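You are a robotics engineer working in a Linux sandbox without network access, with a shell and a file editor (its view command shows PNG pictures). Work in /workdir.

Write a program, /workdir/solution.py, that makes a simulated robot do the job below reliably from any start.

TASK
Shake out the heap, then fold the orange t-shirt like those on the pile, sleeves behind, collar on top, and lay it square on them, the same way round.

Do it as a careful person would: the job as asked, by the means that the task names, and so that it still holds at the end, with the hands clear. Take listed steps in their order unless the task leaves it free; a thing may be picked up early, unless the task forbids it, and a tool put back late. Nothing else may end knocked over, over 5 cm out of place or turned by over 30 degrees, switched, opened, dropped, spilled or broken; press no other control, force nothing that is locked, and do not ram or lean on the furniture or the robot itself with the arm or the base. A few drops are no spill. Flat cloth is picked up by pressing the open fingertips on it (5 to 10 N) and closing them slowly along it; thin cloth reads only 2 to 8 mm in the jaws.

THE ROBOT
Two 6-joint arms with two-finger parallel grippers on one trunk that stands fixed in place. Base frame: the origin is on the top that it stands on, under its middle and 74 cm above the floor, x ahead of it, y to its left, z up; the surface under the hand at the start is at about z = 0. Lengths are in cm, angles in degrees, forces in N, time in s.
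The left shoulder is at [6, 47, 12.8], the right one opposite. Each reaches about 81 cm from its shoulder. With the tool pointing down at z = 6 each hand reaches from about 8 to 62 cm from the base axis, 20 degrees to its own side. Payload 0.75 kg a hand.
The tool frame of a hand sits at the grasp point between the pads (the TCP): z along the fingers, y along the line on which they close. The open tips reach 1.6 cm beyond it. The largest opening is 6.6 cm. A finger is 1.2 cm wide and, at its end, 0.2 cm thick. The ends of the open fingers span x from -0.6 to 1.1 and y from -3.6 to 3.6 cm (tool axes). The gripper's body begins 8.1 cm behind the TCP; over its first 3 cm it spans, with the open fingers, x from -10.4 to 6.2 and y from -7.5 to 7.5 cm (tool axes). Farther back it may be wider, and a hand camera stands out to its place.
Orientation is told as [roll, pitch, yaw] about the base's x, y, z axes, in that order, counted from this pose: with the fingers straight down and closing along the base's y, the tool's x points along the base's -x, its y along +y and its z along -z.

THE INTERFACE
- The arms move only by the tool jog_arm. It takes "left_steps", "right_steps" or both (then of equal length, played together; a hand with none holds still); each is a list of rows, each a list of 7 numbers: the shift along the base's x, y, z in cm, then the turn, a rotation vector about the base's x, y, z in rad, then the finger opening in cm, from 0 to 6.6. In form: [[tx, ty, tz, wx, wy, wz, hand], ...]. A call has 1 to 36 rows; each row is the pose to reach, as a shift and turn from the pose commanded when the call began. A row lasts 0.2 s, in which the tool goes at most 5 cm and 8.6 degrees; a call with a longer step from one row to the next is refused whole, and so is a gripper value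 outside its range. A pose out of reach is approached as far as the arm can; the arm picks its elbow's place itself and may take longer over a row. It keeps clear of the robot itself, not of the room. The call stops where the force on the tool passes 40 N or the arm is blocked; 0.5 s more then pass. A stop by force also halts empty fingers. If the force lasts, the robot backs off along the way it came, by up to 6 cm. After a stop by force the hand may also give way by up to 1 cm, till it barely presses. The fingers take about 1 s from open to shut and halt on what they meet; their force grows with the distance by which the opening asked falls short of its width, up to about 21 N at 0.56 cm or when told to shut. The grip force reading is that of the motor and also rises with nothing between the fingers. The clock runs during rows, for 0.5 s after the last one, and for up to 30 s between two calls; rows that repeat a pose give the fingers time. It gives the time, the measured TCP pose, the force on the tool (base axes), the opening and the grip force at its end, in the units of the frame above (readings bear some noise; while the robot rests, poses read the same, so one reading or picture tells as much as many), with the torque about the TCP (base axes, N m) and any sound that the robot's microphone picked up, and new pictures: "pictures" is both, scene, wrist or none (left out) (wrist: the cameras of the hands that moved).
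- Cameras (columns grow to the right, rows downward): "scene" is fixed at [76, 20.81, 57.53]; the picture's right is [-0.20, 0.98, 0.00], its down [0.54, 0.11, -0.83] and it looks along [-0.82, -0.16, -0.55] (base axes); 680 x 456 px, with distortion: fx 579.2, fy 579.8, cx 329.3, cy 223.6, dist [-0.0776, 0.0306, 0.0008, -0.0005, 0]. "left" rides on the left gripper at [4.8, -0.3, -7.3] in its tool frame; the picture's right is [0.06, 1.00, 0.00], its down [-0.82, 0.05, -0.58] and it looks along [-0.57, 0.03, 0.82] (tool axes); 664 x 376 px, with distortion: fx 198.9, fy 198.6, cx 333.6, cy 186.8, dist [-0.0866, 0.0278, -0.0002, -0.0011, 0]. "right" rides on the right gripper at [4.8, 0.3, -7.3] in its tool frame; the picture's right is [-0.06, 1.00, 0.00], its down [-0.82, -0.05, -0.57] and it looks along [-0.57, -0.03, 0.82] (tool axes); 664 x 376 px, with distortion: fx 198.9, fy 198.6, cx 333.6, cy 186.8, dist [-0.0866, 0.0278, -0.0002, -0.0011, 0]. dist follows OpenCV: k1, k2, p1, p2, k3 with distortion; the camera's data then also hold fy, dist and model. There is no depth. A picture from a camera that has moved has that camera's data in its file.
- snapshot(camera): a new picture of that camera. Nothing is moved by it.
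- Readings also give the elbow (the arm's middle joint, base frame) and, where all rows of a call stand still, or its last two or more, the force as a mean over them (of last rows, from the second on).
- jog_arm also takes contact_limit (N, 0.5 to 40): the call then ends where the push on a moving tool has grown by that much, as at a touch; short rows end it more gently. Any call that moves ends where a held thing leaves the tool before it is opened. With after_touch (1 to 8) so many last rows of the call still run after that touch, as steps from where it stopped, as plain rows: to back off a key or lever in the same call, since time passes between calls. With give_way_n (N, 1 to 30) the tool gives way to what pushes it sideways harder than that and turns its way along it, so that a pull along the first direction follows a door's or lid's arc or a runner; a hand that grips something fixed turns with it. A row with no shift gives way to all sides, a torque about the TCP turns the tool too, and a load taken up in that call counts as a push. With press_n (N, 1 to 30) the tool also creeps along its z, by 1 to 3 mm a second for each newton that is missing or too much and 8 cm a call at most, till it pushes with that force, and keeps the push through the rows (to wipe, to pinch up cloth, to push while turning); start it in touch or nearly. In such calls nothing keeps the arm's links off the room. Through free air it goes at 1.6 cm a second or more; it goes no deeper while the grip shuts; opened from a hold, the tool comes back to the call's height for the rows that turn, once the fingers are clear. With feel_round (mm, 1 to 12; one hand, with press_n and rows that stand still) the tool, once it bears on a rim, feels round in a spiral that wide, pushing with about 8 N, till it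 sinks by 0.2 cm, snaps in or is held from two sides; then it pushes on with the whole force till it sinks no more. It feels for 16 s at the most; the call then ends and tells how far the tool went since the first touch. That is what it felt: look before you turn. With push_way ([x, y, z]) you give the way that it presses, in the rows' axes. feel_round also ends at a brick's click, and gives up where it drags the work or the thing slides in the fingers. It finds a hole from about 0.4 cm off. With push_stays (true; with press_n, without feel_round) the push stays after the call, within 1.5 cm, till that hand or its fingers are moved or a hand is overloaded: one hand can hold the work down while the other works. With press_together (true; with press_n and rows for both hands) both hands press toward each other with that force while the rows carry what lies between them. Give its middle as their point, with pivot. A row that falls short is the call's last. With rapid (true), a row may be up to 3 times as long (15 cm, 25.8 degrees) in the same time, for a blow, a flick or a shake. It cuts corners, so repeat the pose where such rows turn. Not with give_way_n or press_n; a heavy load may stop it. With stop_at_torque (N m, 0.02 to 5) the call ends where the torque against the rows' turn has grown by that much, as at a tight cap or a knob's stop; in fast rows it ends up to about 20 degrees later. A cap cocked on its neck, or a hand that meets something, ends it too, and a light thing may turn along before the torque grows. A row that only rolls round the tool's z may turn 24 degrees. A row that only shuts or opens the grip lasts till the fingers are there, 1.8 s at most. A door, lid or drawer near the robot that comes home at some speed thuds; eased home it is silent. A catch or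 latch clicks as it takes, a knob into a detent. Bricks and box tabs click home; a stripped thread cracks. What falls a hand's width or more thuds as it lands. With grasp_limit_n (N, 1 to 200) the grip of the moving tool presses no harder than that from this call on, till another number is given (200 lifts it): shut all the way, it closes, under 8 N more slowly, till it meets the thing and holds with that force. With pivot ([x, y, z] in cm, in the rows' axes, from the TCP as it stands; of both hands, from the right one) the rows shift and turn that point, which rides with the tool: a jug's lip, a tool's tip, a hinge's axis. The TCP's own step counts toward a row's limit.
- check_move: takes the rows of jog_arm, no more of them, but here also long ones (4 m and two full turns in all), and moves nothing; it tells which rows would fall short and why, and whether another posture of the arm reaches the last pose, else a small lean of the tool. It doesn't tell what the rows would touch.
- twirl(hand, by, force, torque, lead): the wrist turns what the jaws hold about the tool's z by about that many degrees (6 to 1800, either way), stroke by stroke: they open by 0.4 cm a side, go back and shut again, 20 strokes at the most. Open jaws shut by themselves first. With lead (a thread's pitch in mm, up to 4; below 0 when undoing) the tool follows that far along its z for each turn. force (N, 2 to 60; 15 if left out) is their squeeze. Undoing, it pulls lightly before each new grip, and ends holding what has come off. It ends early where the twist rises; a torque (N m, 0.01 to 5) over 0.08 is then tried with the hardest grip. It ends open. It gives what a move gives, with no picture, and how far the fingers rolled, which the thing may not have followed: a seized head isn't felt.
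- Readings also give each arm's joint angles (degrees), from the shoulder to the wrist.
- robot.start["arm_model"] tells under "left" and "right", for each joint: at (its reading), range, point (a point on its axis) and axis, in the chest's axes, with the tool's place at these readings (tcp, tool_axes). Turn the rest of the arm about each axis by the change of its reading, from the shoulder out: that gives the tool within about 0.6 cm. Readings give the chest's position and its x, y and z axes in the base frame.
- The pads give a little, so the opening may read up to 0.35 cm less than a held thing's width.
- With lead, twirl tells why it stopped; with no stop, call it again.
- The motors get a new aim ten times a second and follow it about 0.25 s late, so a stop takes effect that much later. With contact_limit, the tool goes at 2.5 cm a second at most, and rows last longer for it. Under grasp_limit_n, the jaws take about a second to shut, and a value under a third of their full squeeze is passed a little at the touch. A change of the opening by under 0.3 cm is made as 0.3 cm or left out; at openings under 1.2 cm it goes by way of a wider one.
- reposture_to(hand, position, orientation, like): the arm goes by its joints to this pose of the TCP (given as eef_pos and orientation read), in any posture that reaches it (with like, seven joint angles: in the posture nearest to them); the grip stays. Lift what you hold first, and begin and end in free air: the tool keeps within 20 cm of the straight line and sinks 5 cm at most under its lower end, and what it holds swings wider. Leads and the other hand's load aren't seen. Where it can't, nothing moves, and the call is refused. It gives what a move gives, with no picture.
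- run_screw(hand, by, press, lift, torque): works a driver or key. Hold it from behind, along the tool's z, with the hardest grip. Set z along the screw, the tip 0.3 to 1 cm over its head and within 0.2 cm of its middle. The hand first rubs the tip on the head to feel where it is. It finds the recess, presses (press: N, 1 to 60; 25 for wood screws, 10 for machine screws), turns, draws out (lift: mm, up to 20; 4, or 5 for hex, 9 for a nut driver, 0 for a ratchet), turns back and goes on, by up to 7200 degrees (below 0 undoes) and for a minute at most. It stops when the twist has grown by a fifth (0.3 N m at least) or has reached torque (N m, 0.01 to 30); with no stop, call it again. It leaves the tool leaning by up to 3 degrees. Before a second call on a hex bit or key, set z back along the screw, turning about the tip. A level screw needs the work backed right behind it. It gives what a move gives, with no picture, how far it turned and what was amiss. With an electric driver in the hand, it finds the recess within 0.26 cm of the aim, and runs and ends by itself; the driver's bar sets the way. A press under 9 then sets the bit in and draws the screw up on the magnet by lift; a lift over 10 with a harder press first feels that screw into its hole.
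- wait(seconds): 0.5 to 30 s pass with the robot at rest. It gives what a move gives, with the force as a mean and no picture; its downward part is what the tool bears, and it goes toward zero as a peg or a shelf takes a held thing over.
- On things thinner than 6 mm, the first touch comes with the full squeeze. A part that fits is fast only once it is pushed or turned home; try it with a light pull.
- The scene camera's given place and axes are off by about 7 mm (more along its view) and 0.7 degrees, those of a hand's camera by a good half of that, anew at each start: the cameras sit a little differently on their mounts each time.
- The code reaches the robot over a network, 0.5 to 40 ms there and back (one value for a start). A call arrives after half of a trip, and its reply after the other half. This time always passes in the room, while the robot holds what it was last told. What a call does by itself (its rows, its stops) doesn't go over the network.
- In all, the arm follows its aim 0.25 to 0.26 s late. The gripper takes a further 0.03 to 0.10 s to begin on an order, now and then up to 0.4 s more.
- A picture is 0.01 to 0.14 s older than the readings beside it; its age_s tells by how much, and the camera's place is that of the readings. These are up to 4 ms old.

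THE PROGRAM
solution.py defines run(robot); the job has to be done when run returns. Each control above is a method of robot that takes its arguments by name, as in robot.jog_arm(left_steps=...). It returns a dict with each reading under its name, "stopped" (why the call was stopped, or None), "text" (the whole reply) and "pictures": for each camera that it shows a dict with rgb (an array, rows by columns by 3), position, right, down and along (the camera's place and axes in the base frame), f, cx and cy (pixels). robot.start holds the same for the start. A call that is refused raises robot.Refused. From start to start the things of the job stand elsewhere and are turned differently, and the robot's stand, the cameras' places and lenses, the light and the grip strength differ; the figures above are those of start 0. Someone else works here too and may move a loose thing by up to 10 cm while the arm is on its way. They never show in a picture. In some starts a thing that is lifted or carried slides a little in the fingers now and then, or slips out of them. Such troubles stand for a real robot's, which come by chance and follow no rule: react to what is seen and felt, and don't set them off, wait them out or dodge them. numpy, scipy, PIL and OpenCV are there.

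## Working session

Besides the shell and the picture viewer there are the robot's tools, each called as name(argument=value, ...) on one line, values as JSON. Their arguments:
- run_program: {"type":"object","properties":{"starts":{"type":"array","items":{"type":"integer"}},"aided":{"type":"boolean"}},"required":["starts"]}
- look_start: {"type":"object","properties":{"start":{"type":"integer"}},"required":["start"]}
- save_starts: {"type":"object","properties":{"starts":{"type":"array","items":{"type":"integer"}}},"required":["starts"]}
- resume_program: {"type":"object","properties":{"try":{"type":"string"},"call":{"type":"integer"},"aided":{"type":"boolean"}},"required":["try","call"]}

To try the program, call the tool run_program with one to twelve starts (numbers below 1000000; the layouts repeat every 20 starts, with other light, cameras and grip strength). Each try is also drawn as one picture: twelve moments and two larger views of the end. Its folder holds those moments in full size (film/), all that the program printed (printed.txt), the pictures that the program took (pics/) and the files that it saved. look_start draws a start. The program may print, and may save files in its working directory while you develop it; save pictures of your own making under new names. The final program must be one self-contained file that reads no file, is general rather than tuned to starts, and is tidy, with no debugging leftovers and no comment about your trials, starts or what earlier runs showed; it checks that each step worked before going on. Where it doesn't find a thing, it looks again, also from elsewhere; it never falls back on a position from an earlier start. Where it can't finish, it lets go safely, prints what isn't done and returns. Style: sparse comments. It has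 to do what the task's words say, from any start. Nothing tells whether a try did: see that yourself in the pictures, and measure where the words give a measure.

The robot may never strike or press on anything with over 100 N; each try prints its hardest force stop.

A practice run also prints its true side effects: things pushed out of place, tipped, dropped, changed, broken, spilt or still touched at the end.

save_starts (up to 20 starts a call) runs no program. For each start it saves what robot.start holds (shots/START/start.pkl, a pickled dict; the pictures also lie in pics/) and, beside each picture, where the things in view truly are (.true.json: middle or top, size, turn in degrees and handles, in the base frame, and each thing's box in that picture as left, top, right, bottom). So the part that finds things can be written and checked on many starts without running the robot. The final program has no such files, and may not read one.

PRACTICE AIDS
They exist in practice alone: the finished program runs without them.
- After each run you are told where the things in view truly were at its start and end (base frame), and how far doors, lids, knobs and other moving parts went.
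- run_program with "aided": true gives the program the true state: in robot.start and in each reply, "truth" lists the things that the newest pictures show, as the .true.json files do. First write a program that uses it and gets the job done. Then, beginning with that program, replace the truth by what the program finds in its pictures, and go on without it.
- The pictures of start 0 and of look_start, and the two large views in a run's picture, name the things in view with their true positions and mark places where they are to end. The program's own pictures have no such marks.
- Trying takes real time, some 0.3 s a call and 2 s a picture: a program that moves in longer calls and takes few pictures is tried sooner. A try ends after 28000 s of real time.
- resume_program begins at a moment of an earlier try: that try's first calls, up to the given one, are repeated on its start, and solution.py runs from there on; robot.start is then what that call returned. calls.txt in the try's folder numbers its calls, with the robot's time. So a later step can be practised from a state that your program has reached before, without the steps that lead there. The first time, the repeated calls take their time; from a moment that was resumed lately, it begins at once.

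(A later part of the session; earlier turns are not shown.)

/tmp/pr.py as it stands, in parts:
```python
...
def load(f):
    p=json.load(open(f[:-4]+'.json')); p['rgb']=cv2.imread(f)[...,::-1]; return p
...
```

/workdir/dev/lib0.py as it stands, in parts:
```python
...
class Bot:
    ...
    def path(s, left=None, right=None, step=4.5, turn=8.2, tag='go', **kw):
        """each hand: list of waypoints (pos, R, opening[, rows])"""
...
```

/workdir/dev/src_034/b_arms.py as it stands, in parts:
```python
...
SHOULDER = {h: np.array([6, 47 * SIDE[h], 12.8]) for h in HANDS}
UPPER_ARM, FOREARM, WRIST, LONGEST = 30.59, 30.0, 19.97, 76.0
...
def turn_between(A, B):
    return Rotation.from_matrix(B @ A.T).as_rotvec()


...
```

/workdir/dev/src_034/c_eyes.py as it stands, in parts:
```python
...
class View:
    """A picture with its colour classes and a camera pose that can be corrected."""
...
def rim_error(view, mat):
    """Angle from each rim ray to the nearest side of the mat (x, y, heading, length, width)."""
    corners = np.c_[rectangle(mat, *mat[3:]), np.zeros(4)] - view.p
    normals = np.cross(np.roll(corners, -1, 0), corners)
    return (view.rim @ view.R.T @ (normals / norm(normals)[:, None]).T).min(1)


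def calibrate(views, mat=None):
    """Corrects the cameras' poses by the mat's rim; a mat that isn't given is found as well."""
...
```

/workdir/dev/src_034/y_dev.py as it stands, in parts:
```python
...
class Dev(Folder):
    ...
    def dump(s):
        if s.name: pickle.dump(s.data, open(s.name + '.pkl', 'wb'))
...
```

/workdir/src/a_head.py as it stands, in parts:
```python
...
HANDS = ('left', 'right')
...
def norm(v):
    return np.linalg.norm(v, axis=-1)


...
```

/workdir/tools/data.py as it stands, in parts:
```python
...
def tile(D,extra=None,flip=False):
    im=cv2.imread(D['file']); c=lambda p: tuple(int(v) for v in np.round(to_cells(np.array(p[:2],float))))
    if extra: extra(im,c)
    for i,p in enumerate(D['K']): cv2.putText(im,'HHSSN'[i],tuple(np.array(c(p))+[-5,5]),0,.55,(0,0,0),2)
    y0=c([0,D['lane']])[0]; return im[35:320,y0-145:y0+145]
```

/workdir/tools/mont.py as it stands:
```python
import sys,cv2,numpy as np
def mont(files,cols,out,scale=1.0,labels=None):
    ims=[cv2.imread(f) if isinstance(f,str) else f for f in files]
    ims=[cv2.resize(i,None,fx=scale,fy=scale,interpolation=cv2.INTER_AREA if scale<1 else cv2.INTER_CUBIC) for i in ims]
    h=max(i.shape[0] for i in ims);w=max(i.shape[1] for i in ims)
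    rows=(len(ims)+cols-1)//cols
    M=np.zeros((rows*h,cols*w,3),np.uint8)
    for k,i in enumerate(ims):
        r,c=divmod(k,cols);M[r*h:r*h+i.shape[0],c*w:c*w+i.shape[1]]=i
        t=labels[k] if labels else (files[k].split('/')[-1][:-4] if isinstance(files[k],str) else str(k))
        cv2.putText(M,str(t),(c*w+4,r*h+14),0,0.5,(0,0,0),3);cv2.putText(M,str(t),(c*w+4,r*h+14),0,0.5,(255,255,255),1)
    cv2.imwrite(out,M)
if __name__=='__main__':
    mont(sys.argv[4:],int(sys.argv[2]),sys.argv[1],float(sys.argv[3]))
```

```bash
cd /workdir && cat > /tmp/k1.py <<'E'
exec(open('/workdir/tools/data.py').read())
np.set_printoptions(precision=1,suppress=True,linewidth=200)
out={}
for k in (16,5,19,10):
    mat,L,model=pickle.load(open(f'/workdir/runs/035_start{k}/cal.pkl','rb'))
    print('start',k,mat)
    rows=[]
    for h,pic,q,p,R in L:
        v=View(pic); calibrate([v],mat)
        e=np.degrees(turn_between(v.told[1],v.R)); D=v.R@v.told[1].T
        tcp=v.p+D@(p-v.told[0])
        r=rim_error(v,mat)
        rows.append(dict(h=h,q=np.array(q),p=p,R=R,told=v.told,p2=v.p,R2=v.R,rim=v.rim,view=v))
    for h in HANDS:
      for r in rows:
        if r['h']!=h: continue
        v=r['view']; e=np.degrees(turn_between(v.told[1],v.R)); D=v.R@v.told[1].T; tcp=v.p+D@(r['p']-v.told[0]); re_=rim_error(v,mat)
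        if k in(16,5): print(h[0],r['q'],'e',e,'tool',e@r['R'],'dcam',v.p-v.told[0],'dtcp',tcp-r['p'],len(v.rim),'%.4f'%np.median(np.abs(re_)))
        del r['view']
    out[k]=(mat,rows,model)
pickle.dump(out,open('/tmp/cal.pkl','wb'))
print(model)
E
python3 /tmp/k1.py
```

```text
start 16 [41.5 -6.8  0.4 46.9 53.5]
l [ 70.8  16.1   0.   54.8  -0.1 108.9  70.6] e [ 0.3  1.  -1.9] tool [-0.3  1.   1.9] dcam [ 0.4  0.5 -0.5] dtcp [ 0.3  0.3 -0.6] 300 0.0005
l [47.7 29.9  0.  47.  -5.8 84.8 47.6] e [ 0.3  0.6 -1.3] tool [0.1 0.8 1.2] dcam [-0.1  0.7 -0.3] dtcp [-0.2  0.6 -0.4] 300 0.0004
l [ 53.1  30.7   0.   46.7   2.  103.3 -36.1] e [-1.   1.1 -1.7] tool [ 1.1 -0.9  1.7] dcam [-0.   0.1 -0.5] dtcp [-0.3 -0.1 -0.4] 300 0.0003
l [ 46.   12.6   0.   81.4  21.8  66.4 -49.6] e [-1.2 -0.2 -1.1] tool [ 0.4 -1.2  1. ] dcam [-0.1  0.2 -0.2] dtcp [-0.3  0.1 -0.1] 300 0.0004
l [ 37.6  31.3   0.   54.2  16.5  68.1 -35.1] e [-0.8 -0.2 -1.1] tool [ 0.6 -0.8  0.9] dcam [-0.4  0.6 -0. ] dtcp [-0.6  0.5  0.1] 300 0.0004
l [69.1  8.4  0.  85.4 -1.9 76.4  8.9] e [-0.2  0.7 -1.3] tool [0.9 0.2 1.2] dcam [ 0.4  0.  -0.4] dtcp [ 0.2 -0.1 -0.4] 300 0.0004
l [ 51.5   0.8   0.   93.1  20.3  83.8 -79.5] e [-1.4  0.8 -1.4] tool [ 0.3 -1.5  1.4] dcam [ 0. -0.  0.] dtcp [-0.2 -0.   0.2] 300 0.0003
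l [  44.3   25.6    0.    54.8    1.6   99.5 -106.2] e [-1.   1.7 -1.8] tool [-0.  -2.   1.8] dcam [-0.6 -0.2 -0.6] dtcp [-0.9 -0.2 -0.4] 300 0.0005
l [ 48.2  20.4   0.   72.  -10.6  61.7  20.6] e [ 0.4  0.4 -0.8] tool [0.3 0.5 0.8] dcam [-0.2  0.4 -0.2] dtcp [-0.2  0.3 -0.2] 300 0.0004
l [55.2 13.   0.  75.  -1.8 92.9 85.4] e [ 0.3  1.4 -1.3] tool [-0.9  1.1  1.3] dcam [ 0.2  0.4 -0.2] dtcp [ 0.1  0.4 -0.3] 300 0.0004
l [ 44.4   2.7   0.   65.8  32.2  74.9 -39.6] e [-0.7 -1.  -1.1] tool [ 0.2 -0.7  1.5] dcam [-0.2  0.1 -0.3] dtcp [-0.4  0.1 -0.2] 300 0.0004
l [ 59.7  18.9   0.   46.5  -1.2 103.3  58.5] e [ 0.4  0.4 -1.7] tool [-0.2  0.7  1.6] dcam [ 0.1  0.4 -0.5] dtcp [ 0.   0.2 -0.6] 300 0.0004
r [ 61.5 -10.1   0.   86.5   0.1 103.9  61.9] e [7.9 6.9 0.8] tool [-7.8  7.  -0.9] dcam [-0.8  0.   0.1] dtcp [-1.8  1.1 -0.4] 300 0.0004
r [ 33.7  22.    0.   57.4   0.5 100.6  33.8] e [10.4  3.2 -0.1] tool [-10.4   3.2   0.1] dcam [-0.4 -0.2 -0. ] dtcp [-0.8  1.1 -0.2] 300 0.0004
r [ 41.4   8.2   0.   82.1   1.   91.7 -48.5] e [10.2  5.  -1.7] tool [ -5.1 -10.3   1.3] dcam [-0.4  0.2 -0.8] dtcp [-0.8  1.4  0.1] 300 0.0003
r [ 29.3  -5.1   0.  102.4  27.4  69.1 -67.8] e [10.5  2.2 -3.9] tool [  0.  -10.5   4.5] dcam [-0.1  0.3  0.1] dtcp [0.3 0.9 1.6] 300 0.0003
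r [ 23.4  15.8   0.   79.3  24.1  65.1 -53.2] e [10.7  1.3 -3.7] tool [-2.3 -9.6  5.6] dcam [-0.3  0.1  0.1] dtcp [0.2 0.5 1.4] 300 0.0003
r [ 59.  -15.1   0.  111.7  -0.8  73.4  -1. ] e [ 8.3  7.  -2.4] tool [-9.6 -3.7  4.2] dcam [-0.8  0.6 -0.3] dtcp [-1.4  1.4  0.1] 300 0.0002
r [ 32.7 -17.3   0.  112.   20.3  88.4 -98. ] e [10.4  3.2 -3. ] tool [  5.  -10.1   1.3] dcam [-0.1  0.2  0.4] dtcp [-0.   1.3  1.8] 300 0.0003
r [  30.6    7.     0.    83.2    0.9   90.7 -119.7] e [10.2  3.2 -1.8] tool [ 7.3 -7.8  1.6] dcam [-0.4  0.8 -0.6] dtcp [-0.7  2.2  0.2] 300 0.0004
r [33.5  4.1  0.  95.3 -3.  53.   4.6] e [10.3  2.7 -3.1] tool [-7.6 -2.7  7.6] dcam [-0.4  0.1 -0.3] dtcp [-0.4  0.4  0. ] 300 0.0003
r [41.1 -8.   0.  99.9 -1.6 88.4 71.1] e [ 9.9  4.4 -2. ] tool [-6.3  8.8  2. ] dcam [-0.4  0.7  0.5] dtcp [-1.1  1.9 -0.2] 300 0.0007
r [ 23.7 -13.5   0.   84.7  42.8  83.5 -57. ] e [10.8  1.4 -0.1] tool [ -1.4 -10.7   1.6] dcam [-0.   0.3  0.3] dtcp [-0.   0.3  1.9] 192 0.0003
r [ 47.6   2.4   0.   68.8  -0.5 109.1  46.8] e [9.  4.9 1.7] tool [-9.1  4.8 -1.7] dcam [-0.7  0.1  0. ] dtcp [-1.3  1.4 -0.3] 300 0.0004
start 5 [41.8  2.7 -0.2 48.1 55.2]
l [ 65.3  -2.8   0.   80.7  -0.1 102.8  65.4] e [ 3.4 -5.2 -0.7] tool [-3.4 -5.2  0.7] dcam [-0.  -0.1 -0.4] dtcp [0.6 0.3 0.1] 300 0.0003
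l [ 38.   29.3   0.   45.7   0.2 103.6  38.2] e [ 5.  -3.5 -0.2] tool [-5.  -3.5  0.3] dcam [-0.  -0.  -0.5] dtcp [ 0.4  0.6 -0.1] 285 0.0002
l [ 45.6  13.7   0.   74.5   1.2  93.4 -44. ] e [ 4.6 -4.5 -1.6] tool [-4.5  4.6  1.5] dcam [ 0.3 -0.5  0.2] dtcp [ 0.8  0.1 -0.2] 300 0.0003
l [ 35.3  -0.9   0.   97.5  25.8  67.1 -61.4] e [ 5.2 -3.6 -2.4] tool [-2.   5.2  3.9] dcam [ 0.3 -0.2 -0.3] dtcp [ 0.3  0.2 -1. ] 300 0.0003
l [ 28.5  19.1   0.   74.4  22.   64.  -47.4] e [ 5.5 -3.2 -2.1] tool [-3.1  4.1  4.3] dcam [-0.1 -0.1 -0.3] dtcp [-0.1  0.2 -0.8] 300 0.0003
l [ 62.4  -7.9   0.  104.9  -1.2  73.3   2.2] e [ 3.3 -5.5 -2.6] tool [-5.8  0.1  3.7] dcam [ 0.6 -0.  -0.2] dtcp [ 1.   0.2 -0.1] 300 0.0003
l [ 39.8 -12.6   0.  107.1  20.5  86.6 -91.3] e [ 4.3 -4.  -2.2] tool [0.5 5.9 2. ] dcam [ 0.3 -0.1 -0.4] dtcp [ 0.5  0.5 -1.1] 300 0.0003
l [  35.4   11.7    0.    76.7    0.9   92.  -114.8] e [ 4.9 -3.4 -1.6] tool [2.6 5.4 1.6] dcam [-0.  -0.8  0.2] dtcp [ 0.4 -0.  -0.2] 300 0.0004
l [38.7  7.9  0.  90.7 -6.2 53.7 11.1] e [ 5.3 -3.8 -2.7] tool [-4.4 -0.7  5.4] dcam [ 0.2 -0.1 -0.1] dtcp [0.3 0.  0.1] 300 0.0003
l [46.1 -2.   0.  93.6 -1.3 89.3 75.8] e [ 5.3 -3.5 -1.8] tool [-2.8 -5.7  1.7] dcam [ 0.1 -0.2 -0.1] dtcp [0.6 0.3 0.5] 300 0.0003
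l [ 30.8  -9.4   0.   80.6  40.4  79.8 -51.6] e [ 5.2 -3.4  0.3] tool [-2.7  4.9  2.5] dcam [ 0.2 -0.2 -0.7] dtcp [ 0.3 -0.1 -1.4] 300 0.0003
l [ 52.    9.6   0.   59.3  -0.7 111.6  50.5] e [ 4.1 -4.4  0.3] tool [-4.2 -4.3 -0.3] dcam [-0.2 -0.1 -0.4] dtcp [0.4 0.4 0.1] 300 0.0003
r [ 68.7   7.7   0.   67.2  -0.4 105.7  67.9] e [-1.9 -0.8 -4.2] tool [ 1.9 -0.7  4.2] dcam [0.1 0.  0.1] dtcp [ 0.2 -0.6  0.1] 300 0.0003
r [40.4 28.3  0.  47.2  4.3 93.9 41.6] e [-1.9  1.  -3.9] tool [2.2 0.3 3.9] dcam [-0.  -0.  -0.1] dtcp [-0.1 -0.6 -0.2] 300 0.0005
r [ 50.1  23.8   0.   59.9   2.1  98.2 -39.8] e [-2.2  0.  -4. ] tool [-0.   2.   4.1] dcam [-0.1  0.2  0.1] dtcp [ 0.2 -0.1 -0. ] 300 0.0003
r [ 41.7   5.2   0.   89.4  23.5  66.4 -54.1] e [-1.8  2.3 -2.1] tool [-0.9  1.9  2.9] dcam [-0.   0.1  0. ] dtcp [ 0.1 -0.  -0.2] 300 0.0004
r [ 34.1  24.9   0.   65.1  18.7  65.2 -40.4] e [-0.9  2.4 -2.3] tool [-0.5  1.7  3. ] dcam [-0.1  0.3 -0.3] dtcp [ 0.1  0.1 -0.5] 300 0.0005
r [66.3  0.6  0.  95.6 -1.6 74.   6.4] e [-1.3  0.1 -3.5] tool [1.2 1.2 3.4] dcam [0.1 0.1 0.2] dtcp [ 0.4 -0.3  0.1] 300 0.0004
r [ 46.8  -5.7   0.   99.6  20.7  84.5 -84.2] e [-2.6  1.6 -2.7] tool [-1.7  1.   3.6] dcam [-0.1 -0.  -0. ] dtcp [ 0.  -0.1 -0.2] 300 0.0005
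r [  40.9   19.2    0.    65.8    1.1   95.7 -109.5] e [-1.9  0.9 -4. ] tool [-2.   0.1  4. ] dcam [-0.2 -0.1 -0. ] dtcp [-0.1 -0.1 -0. ] 300 0.0005
r [44.4 14.6  0.  80.8 -9.2 57.8 17.7] e [-0.2  0.8 -3.4] tool [1.4 0.9 3.1] dcam [ 0.  -0.  -0.1] dtcp [ 0.1 -0.5 -0.2] 300 0.0004
r [51.6  5.7  0.  84.7 -1.  90.6 81.3] e [-2.3 -0.4 -3.8] tool [ 1.9 -1.4  3.8] dcam [ 0.  -0.1 -0.1] dtcp [-0.1 -0.6  0. ] 300 0.0004
r [ 38.9  -3.5   0.   73.6  36.   75.9 -45.3] e [-1.8  3.1 -1.7] tool [-0.7  1.9  3.4] dcam [-0.1 -0.1 -0.1] dtcp [ 0.1 -0.2 -0.4] 300 0.0004
r [ 55.7  17.7   0.   47.5   1.2 111.9  55.3] e [-2.2  0.  -4.3] tool [ 2.2 -0.2  4.3] dcam [0.  0.  0.1] dtcp [-0.  -0.6  0.1] 300 0.0004
start 19 [42.4 -7.8 -0.2 47.9 54.9]
start 10 [41.7 -7.6  0.  48.1 54.8]
{'left': {'at': [54.98, 34.73, 0.0, 37.03, 0.14, 109.24, 54.62], 'range': [[-175.0, 175.0], [-104.0, 70.0], [0.0, 0.0], [2.0, 178.0], [-175.0, 175.0], [-105.0, 126.0], [-175.0, 175.0]], 'point': [[6.0, 47.0, -4.8], [6.0, 47.0, 0.0], [6.0, 47.0, 0.0], [18.62, 28.99, 21.26], [29.52, 13.44, 27.52], [34.97, 5.66, 30.65], [34.84, 5.79, 20.18]], 'axis': [[0.0, 0.0, -1.0], [0.819, 0.5738, 0.0], [0.0, 0.0, 0.0], [0.819, 0.5738, 0.0], [-0.545, 0.7779, -0.3128], [0.8194, 0.5732, -0.0023], [0.012, -0.0131, 0.9998]], 'slides': [False, False, False, False, False, False, False], 'tcp': [34.74, 5.92, 10.68], 'tool_axes': [[-0.9999, 0.0062, 0.0113], [0.0063, 0.9999, 0.013], [-0.0112, 0.0131, -0.9999]]}, 'right': {'at': [49.86, 4.65, 0.0, 74.95, 0.02, 101.13, 49.55], 'range': [[-175.0, 175.0], [-104.0, 70.0], [0.0, 0.0], [2.0, 178.0], [-175.0, 175.0], [-105.0, 126.0], [-175.0, 175.0]], 'point': [[6.0, -47.0, -4.8], [6.0, -47.0, 0.0], [6.0, -47.0, 0.0], [11.39, -40.61, 29.42], [24.08, -25.57, 33.03], [30.42, -18.05, 34.84], [30.33, -18.15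, 24.37]], 'axis': [[0.0, 0.0, 1.0], [-0.7644, 0.6447, 0.0], [0.0, 0.0, 0.0], [-0.7644, 0.6447, 0.0], [0.6341, 0.7519, 0.1806], [-0.7645, 0.6447, 0.0004], [-0.0085, -0.0095, -0.9999]], 'slides': [False, False, False, False, False, False, False], 'tcp': [30.25, -18.24, 14.87], 'tool_axes': [[-1.0, -0.0046, 0.0078], [-0.0047, 0.9999, -0.0094], [-0.0077, -0.0095, -0.9999]]}}
```

```bash
cd /workdir && cat > /tmp/k2.py <<'E'
exec(open('/workdir/tools/data.py').read())
from scipy.optimize import least_squares
np.set_printoptions(precision=1,suppress=True,linewidth=200)
C=pickle.load(open('/tmp/cal.pkl','rb'))
def joints_of(hand,p,R):
    w=p-WRIST*R[:,2]-SHOULDER[hand]
    swing=np.arctan2(w[1],w[0])
    bend=np.arccos(np.clip((norm(w)**2-UPPER_ARM**2-FOREARM**2)/(2*UPPER_ARM*FOREARM),-1,1))
    rise=np.arctan2(norm(w[:2]),w[2])-np.arctan2(FOREARM*np.sin(bend),UPPER_ARM+FOREARM*np.cos(bend))
    M=Rotation.from_euler('ZY',[swing,rise+bend]).as_matrix().T@R
    return np.degrees([swing,rise,bend,np.arctan2(M[1,2],M[0,2]),np.arccos(M[2,2]),np.arctan2(M[2,1],-M[2,0])])
def pose_of(hand,q):
    up,fore=Rotation.from_euler('ZY',[[q[0],q[1]],[q[0],q[1]+q[2]]],degrees=True).as_matrix()
    R=fore@Rotation.from_euler('ZYZ',q[3:],degrees=True).as_matrix()
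    return SHOULDER[hand]+UPPER_ARM*up[:,2]+FOREARM*fore[:,2]+WRIST*R[:,2],R
def cam(r,x):
    p,R=pose_of(r['h'],joints_of(r['h'],r['p'],r['R'])+x[:6])
    c=r['R'].T@(r['told'][0]-r['p'])+x[9:12]; A=Rotation.from_rotvec(np.radians(x[6:9])).as_matrix()@r['R'].T@r['told'][1]
    return p+R@c,R@A,p,R
def resid(rows,x,mat):
    out=[]
    G=Rotation.from_euler('z',x[27],degrees=True).as_matrix(); c=np.r_[mat[:2],0]
    for r in rows:
        p,R,_,_=cam(r,x[:12] if r['h']=='left' else x[12:24])
        P=c+np.r_[x[24:26],0]+(1+x[26]/100)*G@(r['p2']-c)
        out.append(np.r_[(p-P),np.degrees(turn_between(G@r['R2'],R))])
    return np.array(out)
sig=np.r_[np.tile([.7,.7,.7,4,4,4,.4,.4,.4,.3,.3,.3],2),.6,.6,2,.6]
if __name__=='__main__':
  for k,(mat,rows,model) in C.items():
    print('start',k,mat)
    r=rows[0]; print('  q',r['q'],joints_of(r['h'],r['p'],r['R']), norm(pose_of(r['h'],joints_of(r['h'],r['p'],r['R']))[0]-r['p']))
    best=None
    for name,idx in (('all',range(12)),('0,1',[0,1]),('0,1,3',[0,1,3]),('0,1,4,6',[0,1,4,6])):
        use=[r for i,r in enumerate(rows) if i//2 in idx]
        f=lambda x: np.r_[(resid(use,x,mat)/[.2,.2,.2,.3,.3,.3]).ravel(),x/sig]
        x=least_squares(f,np.zeros(28)).x; E=resid(rows,x,mat)
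        if best is None: best=x
        T=np.array([np.r_[cam(r,x[:12] if r['h']=='left' else x[12:24])[2]-cam(r,best[:12] if r['h']=='left' else best[12:24])[2]] for r in rows])
        print(' ',name,'L',x[:6],x[6:12],'R',x[12:18],x[18:24],'mat',mat[:2]+x[24:26],'%.1f'%(mat[2]+x[27]),mat[3:]*(1+x[26]/100))
        print('      rms',np.round(np.sqrt((E**2).mean(0))*10),'max',np.round(np.abs(E).max(0)*10),'tcp vs best',np.round(np.abs(T).max(0)*10))
E
python3 /tmp/k2.py; grep -l mat shots/16/*.json shots/16/pics/*.json 2>/dev/null | head -3; python3 - <<'E'
import json,glob
for k in (16,5,19,10):
    for f in glob.glob(f'/workdir/shots/{k}/**/*scene*.true.json',recursive=True):
        d=json.load(open(f)); d=d if isinstance(d,list) else d.get('things',d)
        print(k,[(t['name'],t.get('centre') or t.get('top')) for t in d][:8])
E
```

```text
start 16 [41.5 -6.8  0.4 46.9 53.5]
  q [ 70.8  16.1   0.   54.8  -0.1 108.9  70.6] [-70.8  27.3  43.7   0.1 108.8 -70.6] 8.881784197001252e-15
  all L [ 1.5 -0.8  0.8 -1.4  0.6  2.9] [-0.1 -0.5  0.  -0.1  0.  -0. ] R [-2.8 -0.4  0.5 10.4 -2.7 -1.3] [-0.4 -0.4  0.   0.2 -0.1 -0.2] mat [42.1 -6.5] 0.3 [47.7 54.4]
      rms [1. 2. 2. 2. 2. 1.] max [3. 9. 7. 3. 4. 3.] tcp vs best [0. 0. 0.]
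  0,1 L [ 1.  -0.4  0.2 -0.9  0.9  2.4] [ 0.1 -0.1 -0.   0.   0.4  0.1] R [-1.8 -0.4  0.3  9.9 -2.7 -0.5] [-0.5  0.1  0.1  0.  -0.6  0.1] mat [41.9 -6.4] 0.5 [47.5 54.3]
      rms [4. 5. 2. 6. 3. 2.] max [ 8. 16.  7. 10.  6.  4.] tcp vs best [4. 7. 1.]
  0,1,3 L [ 1.5 -0.8  0.7 -1.4  0.7  2.9] [-0.1 -0.4  0.   0.   0.1  0.1] R [-2.6 -0.5  0.5 10.3 -2.7 -1.2] [-0.4 -0.3  0.   0.2 -0.2  0. ] mat [42.1 -6.4] 0.3 [47.6 54.3]
      rms [2. 3. 2. 2. 2. 1.] max [ 4. 10.  8.  3.  4.  3.] tcp vs best [1. 1. 1.]
  0,1,4,6 L [ 1.7 -1.   0.8 -1.4  1.   3.3] [ 0.1 -0.4  0.   0.1  0.   0.1] R [-2.5 -0.3  0.2 10.3 -2.7 -0.8] [-0.3 -0.3 -0.   0.2  0.  -0.1] mat [42.1 -6.2] 0.1 [47.5 54.2]
      rms [2. 2. 3. 2. 2. 1.] max [5. 7. 7. 4. 5. 3.] tcp vs best [1. 3. 2.]
start 5 [41.8  2.7 -0.2 48.1 55.2]
  q [ 65.3  -2.8   0.   80.7  -0.1 102.8  65.4] [-65.3   8.4  69.5   0.1 102.8 -65.4] 1.9131948672901813e-14
  all L [-1.9  0.5 -0.4  6.   0.3  0.3] [-0.5 -0.  -0.  -0.   0.2 -0. ] R [ 0.4  0.8 -1.1 -1.2  2.   4.3] [ 0.  -0.3  0.1 -0.1 -0.2 -0. ] mat [41.9  2.7] -0.4 [48.2 55.3]
      rms [1. 1. 2. 2. 1. 1.] max [2. 4. 4. 4. 4. 2.] tcp vs best [0. 0. 0.]
  0,1 L [-1.1  0.4  0.1  5.9  0.1  0.8] [-0.2 -0.3  0.   0.2 -0.2 -0. ] R [ 0.   0.3 -0.1 -1.5  1.3  3.9] [ 0.   0.1  0.  -0.1  0.1 -0. ] mat [42.   2.7] -0.3 [47.9 54.9]
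      rms [3. 6. 1. 3. 3. 2.] max [ 5. 13.  4.  5.  8.  6.] tcp vs best [3. 6. 3.]
  0,1,3 L [-1.7  0.6 -0.4  6.   0.3  0.5] [-0.3 -0.  -0.  -0.   0.2  0. ] R [ 0.4  0.6 -0.8 -1.4  1.8  4.3] [ 0.  -0.   0.1 -0.2 -0.2  0. ] mat [41.9  2.7] -0.5 [48.1 55.2]
      rms [1. 2. 2. 2. 2. 1.] max [3. 5. 4. 5. 6. 2.] tcp vs best [1. 1. 0.]
  0,1,4,6 L [-1.7  0.3 -0.1  5.9  0.1  0.5] [-0.4 -0.1 -0.  -0.   0.1  0.1] R [ 0.4  0.6 -0.7 -1.1  1.8  4.3] [ 0.1 -0.2  0.1 -0.1 -0.2  0. ] mat [41.9  2.7] -0.5 [48.1 55.2]
      rms [1. 2. 2. 2. 1. 2.] max [2. 5. 5. 5. 4. 3.] tcp vs best [1. 1. 1.]
start 19 [42.4 -7.8 -0.2 47.9 54.9]
  q [ 70.7  19.5   0.   49.1  -0.2 111.4  70.6] [-70.7  30.8  37.9   0.2 111.4 -70.6] 1.915255390092325e-14
  all L [ 0.5  0.   0.2 -1.4 -0.8 -0.3] [-0.4 -0.1 -0.   0.2  0.2  0. ] R [ 0.7 -0.   0.1 -2.3 -1.4 -1.7] [-0.2 -0.4 -0.   0.4  0.2  0. ] mat [42.4 -7.7] -0.0 [48.  55.1]
      rms [1. 1. 1. 1. 1. 1.] max [3. 4. 2. 3. 2. 3.] tcp vs best [0. 0. 0.]
  0,1 L [ 0.4  0.2  0.  -1.2 -0.6 -0.6] [-0.1 -0.1 -0.  -0.1  0.   0. ] R [ 0.5  0.1  0.1 -2.3 -1.9 -2.1] [-0.  -0.2 -0.   0.2  0.   0.1] mat [42.7 -7.8] 0.2 [47.9 54.9]
      rms [3. 2. 1. 3. 4. 2.] max [8. 5. 4. 8. 8. 5.] tcp vs best [3. 1. 2.]
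  0,1,3 L [ 0.4  0.2  0.  -1.3 -1.  -0.4] [-0.4 -0.1 -0.   0.1  0.2  0. ] R [ 0.5  0.1  0.1 -2.3 -1.6 -2. ] [-0.2 -0.3 -0.   0.3  0.1  0.1] mat [42.5 -7.7] 0.1 [47.9 54.9]
      rms [2. 2. 1. 1. 1. 1.] max [4. 4. 3. 4. 3. 2.] tcp vs best [2. 1. 2.]
  0,1,4,6 L [ 0.5  0.1  0.1 -1.4 -0.8 -0.4] [-0.4 -0.1 -0.   0.3  0.1 -0. ] R [ 0.8  0.   0.1 -2.3 -1.5 -1.6] [-0.2 -0.3 -0.   0.3  0.1  0. ] mat [42.4 -7.7] 0.1 [48. 55.]
      rms [1. 2. 1. 1. 1. 1.] max [2. 4. 2. 3. 3. 3.] tcp vs best [0. 1. 0.]
start 10 [41.7 -7.6  0.  48.1 54.8]
  q [ 71.1  18.2   0.   51.9  -0.2 109.7  71.1] [-71.1  29.4  40.7   0.3 109.7 -71.2] 7.944109290391274e-15
  all L [ 1.1  0.1  0.4 -3.2 -0.7  1.3] [ 0.2 -0.1  0.  -0.2  0.1  0.1] R [-0.8  0.2 -0.1  1.8 -0.2  2. ] [-0.5 -0.3  0.   0.  -0.1 -0.2] mat [42.1 -7.6] -0.1 [47.8 54.5]
      rms [1. 2. 1. 2. 1. 2.] max [3. 4. 4. 5. 3. 5.] tcp vs best [0. 0. 0.]
  0,1 L [ 0.7  0.2  0.4 -3.  -0.8  0.7] [ 0.  -0.  -0.  -0.1  0.2  0.2] R [-0.5 -0.1  0.1  1.7 -0.5  2.1] [-0.2  0.1  0.1  0.  -0.2  0. ] mat [41.7 -7.7] 0.2 [47.7 54.3]
      rms [3. 2. 2. 4. 3. 2.] max [ 7.  7.  5.  9. 10.  6.] tcp vs best [3. 3. 1.]
  0,1,3 L [ 0.8  0.   0.5 -3.  -0.7  1. ] [ 0.1  0.  -0.  -0.2  0.1  0.3] R [-0.8 -0.1  0.1  1.6 -0.2  2. ] [-0.5 -0.   0.   0.   0.  -0. ] mat [41.9 -7.6] -0.0 [47.6 54.3]
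      rms [1. 2. 2. 4. 2. 2.] max [4. 4. 4. 9. 6. 5.] tcp vs best [2. 2. 1.]
  0,1,4,6 L [ 0.9  0.2  0.2 -3.2 -0.5  1.1] [ 0.1 -0.2  0.  -0.1  0.   0.1] R [-1.   0.  -0.1  1.9  0.   1.7] [-0.5 -0.4  0.   0.  -0.1 -0. ] mat [42.  -7.8] 0.0 [47.8 54.5]
      rms [1. 2. 2. 3. 2. 2.] max [3. 6. 3. 5. 4. 5.] tcp vs best [1. 2. 1.]
16 [('orange t-shirt', [29.5, -2.0, 3.2]), ('folded orange t-shirt', [31.9, 29.7, 3.1]), ('folded orange t-shirt', [32.2, 29.5, 1.0]), ('nozzle cap', [30.2, -38.8, 1.0]), ('trailer nozzle', [35.0, -38.8, 1.7]), ('trailer lid', [40.8, -38.8, 1.3]), ('slip trailer bottle', [48.5, -38.8, 4.2])]
5 [('orange t-shirt', [29.2, 5.8, 3.2]), ('folded orange t-shirt', [32.6, 45.7, 3.1]), ('folded orange t-shirt', [32.8, 45.5, 1.0]), ('nozzle cap', [30.2, -28.8, 1.0]), ('trailer nozzle', [35.0, -28.8, 1.7]), ('trailer lid', [40.8, -28.8, 1.3]), ('slip trailer bottle', [48.5, -28.8, 4.2]), ('shirt basket', [61.8, 43.5, 3.0])]
19 [('orange t-shirt', [29.5, -2.0, 3.2]), ('nozzle cap', [30.2, -38.8, 1.0]), ('trailer nozzle', [35.0, -38.8, 1.7]), ('folded orange t-shirt', [33.4, 38.6, 3.1]), ('trailer lid', [40.8, -38.8, 1.3]), ('folded orange t-shirt', [33.3, 37.7, 1.0]), ('slip trailer bottle', [48.5, -38.8, 4.2]), ('shirt basket', [63.0, 36.2, 3.0])]
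10 [('orange t-shirt', [29.2, -4.2, 3.2]), ('nozzle cap', [30.2, -38.8, 1.0]), ('trailer nozzle', [35.0, -38.8, 1.7]), ('trailer lid', [40.8, -38.8, 1.3]), ('folded orange t-shirt', [34.6, 35.4, 3.1]), ('folded orange t-shirt', [34.8, 35.0, 1.0]), ('slip trailer bottle', [48.5, -38.8, 4.2])]
```

```bash
cd /workdir; grep -h '      >' runs/034_*/log.txt | sed 's/[0-9.]\+/N/g' | cut -c1-220 | sort | uniq -c | sort -rn | head -30; grep -h TROUBLE runs/034_*/log.txt | cut -c1-120 | sed 's/[0-9.]\+/N/g' | sort | uniq -c | sort -rn; grep -h -B1 'left the tool' runs/034_*/log.txt | grep '^#' | cut -c1-170
```

```text
     63       > right hand out of reach, approached as far as the arm can: row N (row N: joint N at its end (N is at the shoulder); short by N cm and N degrees)
     51       > left hand out of reach, approached as far as the arm can: row N (row N: joint N at its end (N is at the shoulder); short by N cm and N degrees)
     11       > left hand out of reach, approached as far as the arm can: row N (row N: the arm can't take that pose from this posture; short by N cm and N degrees)
     10       > stopped in row N (right hand): the held thing left the tool; the commanded pose is now the measured one
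      7       > stopped in row N (left hand): the held thing left the tool; the commanded pose is now the measured one
      1       > left hand out of reach, approached as far as the arm can: row N (row N: joint N, N at its end (N is at the shoulder); short by N cm and N degrees)
     30 TROUBLE Trouble('a pose is out of reach')
     10 TROUBLE Trouble('stopped in row N (right hand): the held thing left the tool; the commanded pose is now the measured one
      7 TROUBLE Trouble('the shirt could not be spread out flat')
      7 TROUBLE Trouble('stopped in row N (left hand): the held thing left the tool; the commanded pose is now the measured one'
      6 TROUBLE Trouble('the jaws catch no cloth')
#32 [pinch] t=99.2 r=924 n=8 l [48.8 11.3  1.7] [ -2   0 -90] F[ 2 -2  4] w0.88 | r [ 49.4 -14.2   1.8] [ 2 -1 91] F[2 1 3] w0.94
#83 [pinch] t=252.4 r=2602 n=8 r [ 29.8 -18.1   1.8] [ 1 -1  0] F[1 1 4] w0.84
#33 [pinch] t=97.7 r=882 n=2 l [38.5  1.4  2.7] [1 0 6] F[ 2 -4  0] w0.06
#102 [pinch] t=311.1 r=3264 n=8 l [20.8  5.1  1.6] [  0   0 -18] F[0 1 1] w1.6 | r [60.7 -8.4  1.6] [  1 -37  72] F[-1 -1  2] w1.83
#110 [pinch] t=332.6 r=3489 n=8 r [ 52.3 -20.5   1.9] [  1  -1 -41] F[3 2 4] w1.7
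#172 [pinch] t=529.6 r=5542 n=8 l [18.8 13.9  1.6] [  0   0 -18] F[ 0 -2  2] w0.88 | r [52.1  3.7  1.5] [  0 -43  78] F[-3 -3  2] w0.82
#127 [pinch] t=372.3 r=3490 n=8 l [52.6  9.3  1.8] [ -1  12 180] F[-4  3  0] w0.82 | r [20.4  5.5  2. ] [ 0 11  5] F[2 3 4] w0.79
#216 [pinch] t=591.5 r=5757 n=8 l [48.3  7.9  1.8] [  -1   -1 -174] F[-5  6  1] w0.9 | r [20.1  6.   2. ] [ 1 12  6] F[2 3 4] w0.74
#21 [pinch] t=58.1 r=475 n=8 l [17.2  5.7  1.7] [ -1  11 -42] F[0 0 4] w0.91 | r [ 43.8 -19.5   1.4] [  1  -1 138] F[1 0 5] w0.7
#74 [pinch] t=201.3 r=1647 n=8 l [19.   7.4  1.6] [ -1   0 -36] F[-1  0  0] w0.77 | r [ 55.8 -17.4   1.7] [  1  11 144] F[-2 -2  1] w0.94
#176 [pinch] t=511.9 r=5134 n=8 l [19.2  0.1  2.2] [ -2  -8 -78] F[-2  3  2] w0.91 | r [ 31.6 -20.1   1.8] [  1  -9 120] F[-1  0  1] w0.79
#12 [pinch] t=25.5 r=142 n=8 r [ 32.2 -12.2   1.6] [ 0 -1 54] F[-2 -1  0] w0.96
#65 [pinch] t=195.8 r=2134 n=8 l [33.7 12.7  2.1] [  -2   -8 -138] F[0 2 2] w0.85 | r [18.3 -2.2  1.9] [ 1 -8 89] F[-1 -3  4] w0.89
#106 [pinch] t=331.0 r=3776 n=8 l [17.6  7.6  2.1] [ -1  -1 -18] F[0 0 2] w0.89 | r [54.1 -1.8  1.8] [  2 -31  78] F[-2 -1  2] w0.89
#42 [pinch] t=114.4 r=1130 n=8 l [16.3  8.1  1.7] [  0  12 -42] F[1 0 3] w1.73 | r [ 50.6 -20.    1.8] [  1  -1 139] F[3 2 3] w1.73
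#116 [pinch] t=340.3 r=3547 n=8 r [ 41.5 -18.3   2. ] [ 0 -1  6] F[0 0 5] w0.83
#21 [pinch] t=58.6 r=444 n=8 l [49.6  6.8  1.8] [  -1   11 -162] F[-3  3  1] w1.6 | r [ 17.  -12.3   2. ] [ 1 -1 30] F[0 0 6] w1.73
```

```bash
cd /workdir && python3 - <<'E'
import cv2,glob
ims=[cv2.imread(glob.glob(f'runs/034_start{k}/*.png')[0]) for k in (5,18)]
print([sorted(x.split('/')[-1] for x in glob.glob(f'runs/034_start{k}/*')) for k in (5,)])
E
tail -3 runs/034_start5/log.txt | cut -c1-900;  tail -3 runs/034_start18/log.txt | cut -c1-900
```

```text
[['calls.txt', 'film', 'film.png', 'log.txt', 'o010.pkl', 'o010.png', 'o019.pkl', 'o019.png', 'o027.pkl', 'o027.png', 'o036.pkl', 'o036.png', 'o048.pkl', 'o048.png', 'o060.pkl', 'o060.png', 'o065.pkl', 'o065.png', 'o077.pkl', 'o077.png', 'o082.pkl', 'o082.png', 'o108.pkl', 'o108.png', 'o115.pkl', 'o115.png', 'o120.pkl', 'o120.png', 'o125.pkl', 'o125.png', 'o130.pkl', 'o130.png', 'o135.pkl', 'o135.png', 'pics', 'printed.txt', 'q007.png', 'q137.png', 'q141.png', 'q145.png', 'q149.png', 'q158.png', 'q160.png', 'q164.png', 'q168.png', 'q172.png', 'q176.png', 'q180.png', 'q184.png', 'q188.png', 's022_trouble.png', 's159_laid.png', 's190_end.png', 'solution.py']]
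PILE [29.  46.6  9.6] [22.2 18.6  6.2] true ([31.1, 45.6, 3.1], 11.0)
#189 [put_pile_back] t=533.3 r=4815 n=5 l [27.7 36.2 28.4] [  0  -1 -19] F[1 0 2] w6.58 | r [ 28.  -36.   28.1] [ 0  0 20] F[ 0 -1  0] w3.04
END {'name': 'orange t-shirt', 'centre': [27.8, 45.8, 5.7], 'corners': [[42.9, 42.2, 4.6], [38.7, 56.1, 4.8], [17.1, 51.9, 5.2], [20.5, 35.5, 5.8]], 'top_z': 8.2, 'own_corners': [[34.3, 51.0, 5.1], [33.5, 43.0, 5.0], [33.9, 45.7, 4.6], [32.5, 43.9, 4.8]], 'lies_open': 0.28, 'neck': [40.9, 47.3, 4.3]}
PILE [33.1 28.8  6.8] [21.6 18.2  5.6] true ([34.1, 28.5, 3.1], 9.0)
#213 [put_pile_back] t=626.7 r=6589 n=4 l [27.6 28.9 28.6] [ -1   0 -20] F[ 4 -4  2] w6.6 | r [ 28.1 -43.1  27.9] [ 0  0 20] F[1 1 1] w2.99
END {'name': 'orange t-shirt', 'centre': [31.6, 28.8, 5.9], 'corners': [[45.9, 26.9, 4.3], [43.7, 37.3, 4.7], [22.7, 36.1, 6.1], [24.3, 19.7, 7.0]], 'top_z': 8.7, 'own_corners': [[40.7, 33.4, 4.4], [40.4, 22.9, 5.5], [36.6, 28.6, 6.3], [33.7, 32.8, 6.4]], 'lies_open': 0.25, 'neck': [43.6, 31.8, 4.3]}
```

```bash
cd /workdir && python3 - <<'E'
import cv2,glob,sys
sys.path[:0]=['tools']
from mont import mont
ims=[];n=[]
for k in (5,18):
    d=f'runs/034_start{k}'
    fs=sorted(glob.glob(d+'/o*.png'))[-9:]
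    q=sorted(glob.glob(d+'/q*.png'))
    laid=glob.glob(d+'/s*laid.png')[0]; num=int(laid.split('/s')[-1][:3])
    for f in [fs[-8 if k==5 else -8],fs[-7],fs[-6],fs[-5],fs[-1],d+'/q%03d.png'%(num-1)]:
        im=cv2.imread(f); y=110 if 'q' in f.split('/')[-1] else 160
        ims.append(cv2.resize(im[50:330,y:y+300],None,fx=1.2,fy=1.2)); n.append(f[9:])
    im=cv2.imread(laid); ims.append(cv2.resize(im[110:320,230:455],None,fx=1.6,fy=1.6)); n.append('laid')
    im=cv2.imread(glob.glob(d+'/s*end.png')[0]); ims.append(cv2.resize(im[110:320,380:605],None,fx=1.6,fy=1.6)); n.append('end')
mont(ims,4,'v/a.png',1.0,n)
E
```

```text
(no output)
```

View /workdir/v/a.png

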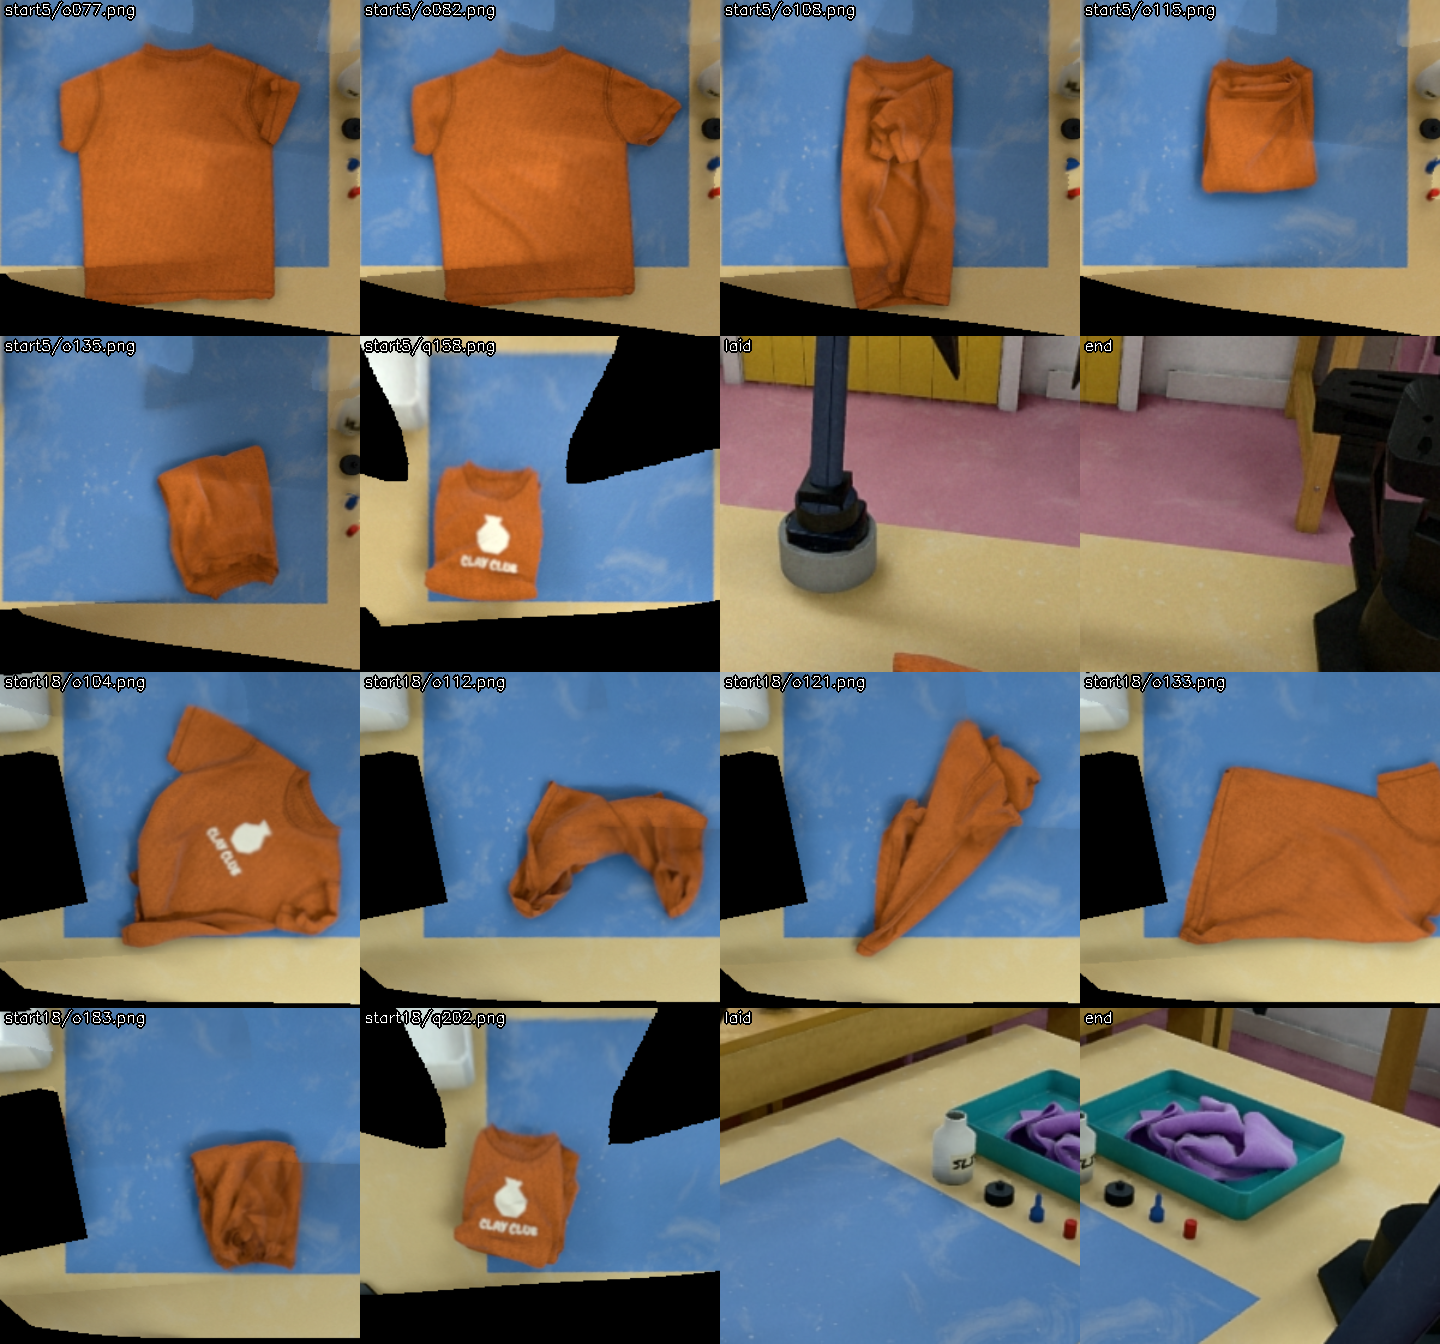

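```bash
cd /workdir && python3 - <<'E'
import pickle,numpy as np,cv2,sys
sys.path[:0]=['tools']
from mont import mont
ims=[]
for k in range(20):
    s=pickle.load(open(f'shots/{k}/start.pkl','rb')); p=s['pictures']['scene']
    print(k,np.round(p['position']),np.round(p['along'],2),round(p['f']),p['rgb'].shape)
    ims.append(p['rgb'][...,::-1].copy())
mont(ims,5,'v/a.png',.42,[str(k) for k in range(20)])
E
```

```text
0 [76. 21. 58.] [-0.82 -0.16 -0.55] 579 (456, 680, 3)
1 [-14.  34.  75.] [ 0.51 -0.44 -0.74] 579 (456, 680, 3)
2 [-13. -28.  70.] [ 0.59  0.42 -0.69] 579 (456, 680, 3)
3 [-1. 29. 74.] [ 0.39 -0.51 -0.77] 579 (456, 680, 3)
4 [-15. -43.  59.] [ 0.51  0.68 -0.52] 579 (456, 680, 3)
5 [72. 20. 61.] [-0.79 -0.15 -0.6 ] 579 (456, 680, 3)
6 [73. 15. 53.] [-0.82 -0.24 -0.52] 579 (456, 680, 3)
7 [80. -9. 72.] [-0.76 -0.14 -0.63] 553 (456, 680, 3)
8 [ -3. -34.  73.] [ 0.39  0.54 -0.74] 579 (456, 680, 3)
9 [ 67. -57.  71.] [-0.51  0.54 -0.67] 480 (456, 680, 3)
10 [ -7. -40.  69.] [ 0.45  0.59 -0.67] 579 (456, 680, 3)
11 [-17. -39.  62.] [ 0.61  0.55 -0.57] 579 (456, 680, 3)
12 [-0. 43. 63.] [ 0.34 -0.72 -0.6 ] 579 (456, 680, 3)
13 [65. 27. 65.] [-0.67 -0.34 -0.66] 579 (456, 680, 3)
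14 [73. -8. 60.] [-0.8   0.03 -0.6 ] 579 (456, 680, 3)
15 [ 3. 26. 78.] [ 0.33 -0.52 -0.79] 579 (456, 680, 3)
16 [ 63. -12.  69.] [-0.66  0.17 -0.73] 579 (456, 680, 3)
17 [74. -2. 55.] [-0.84 -0.06 -0.54] 579 (456, 680, 3)
18 [-20.  37.  58.] [ 0.64 -0.58 -0.49] 579 (456, 680, 3)
19 [75. -5. 52.] [-0.86  0.07 -0.51] 579 (456, 680, 3)
```

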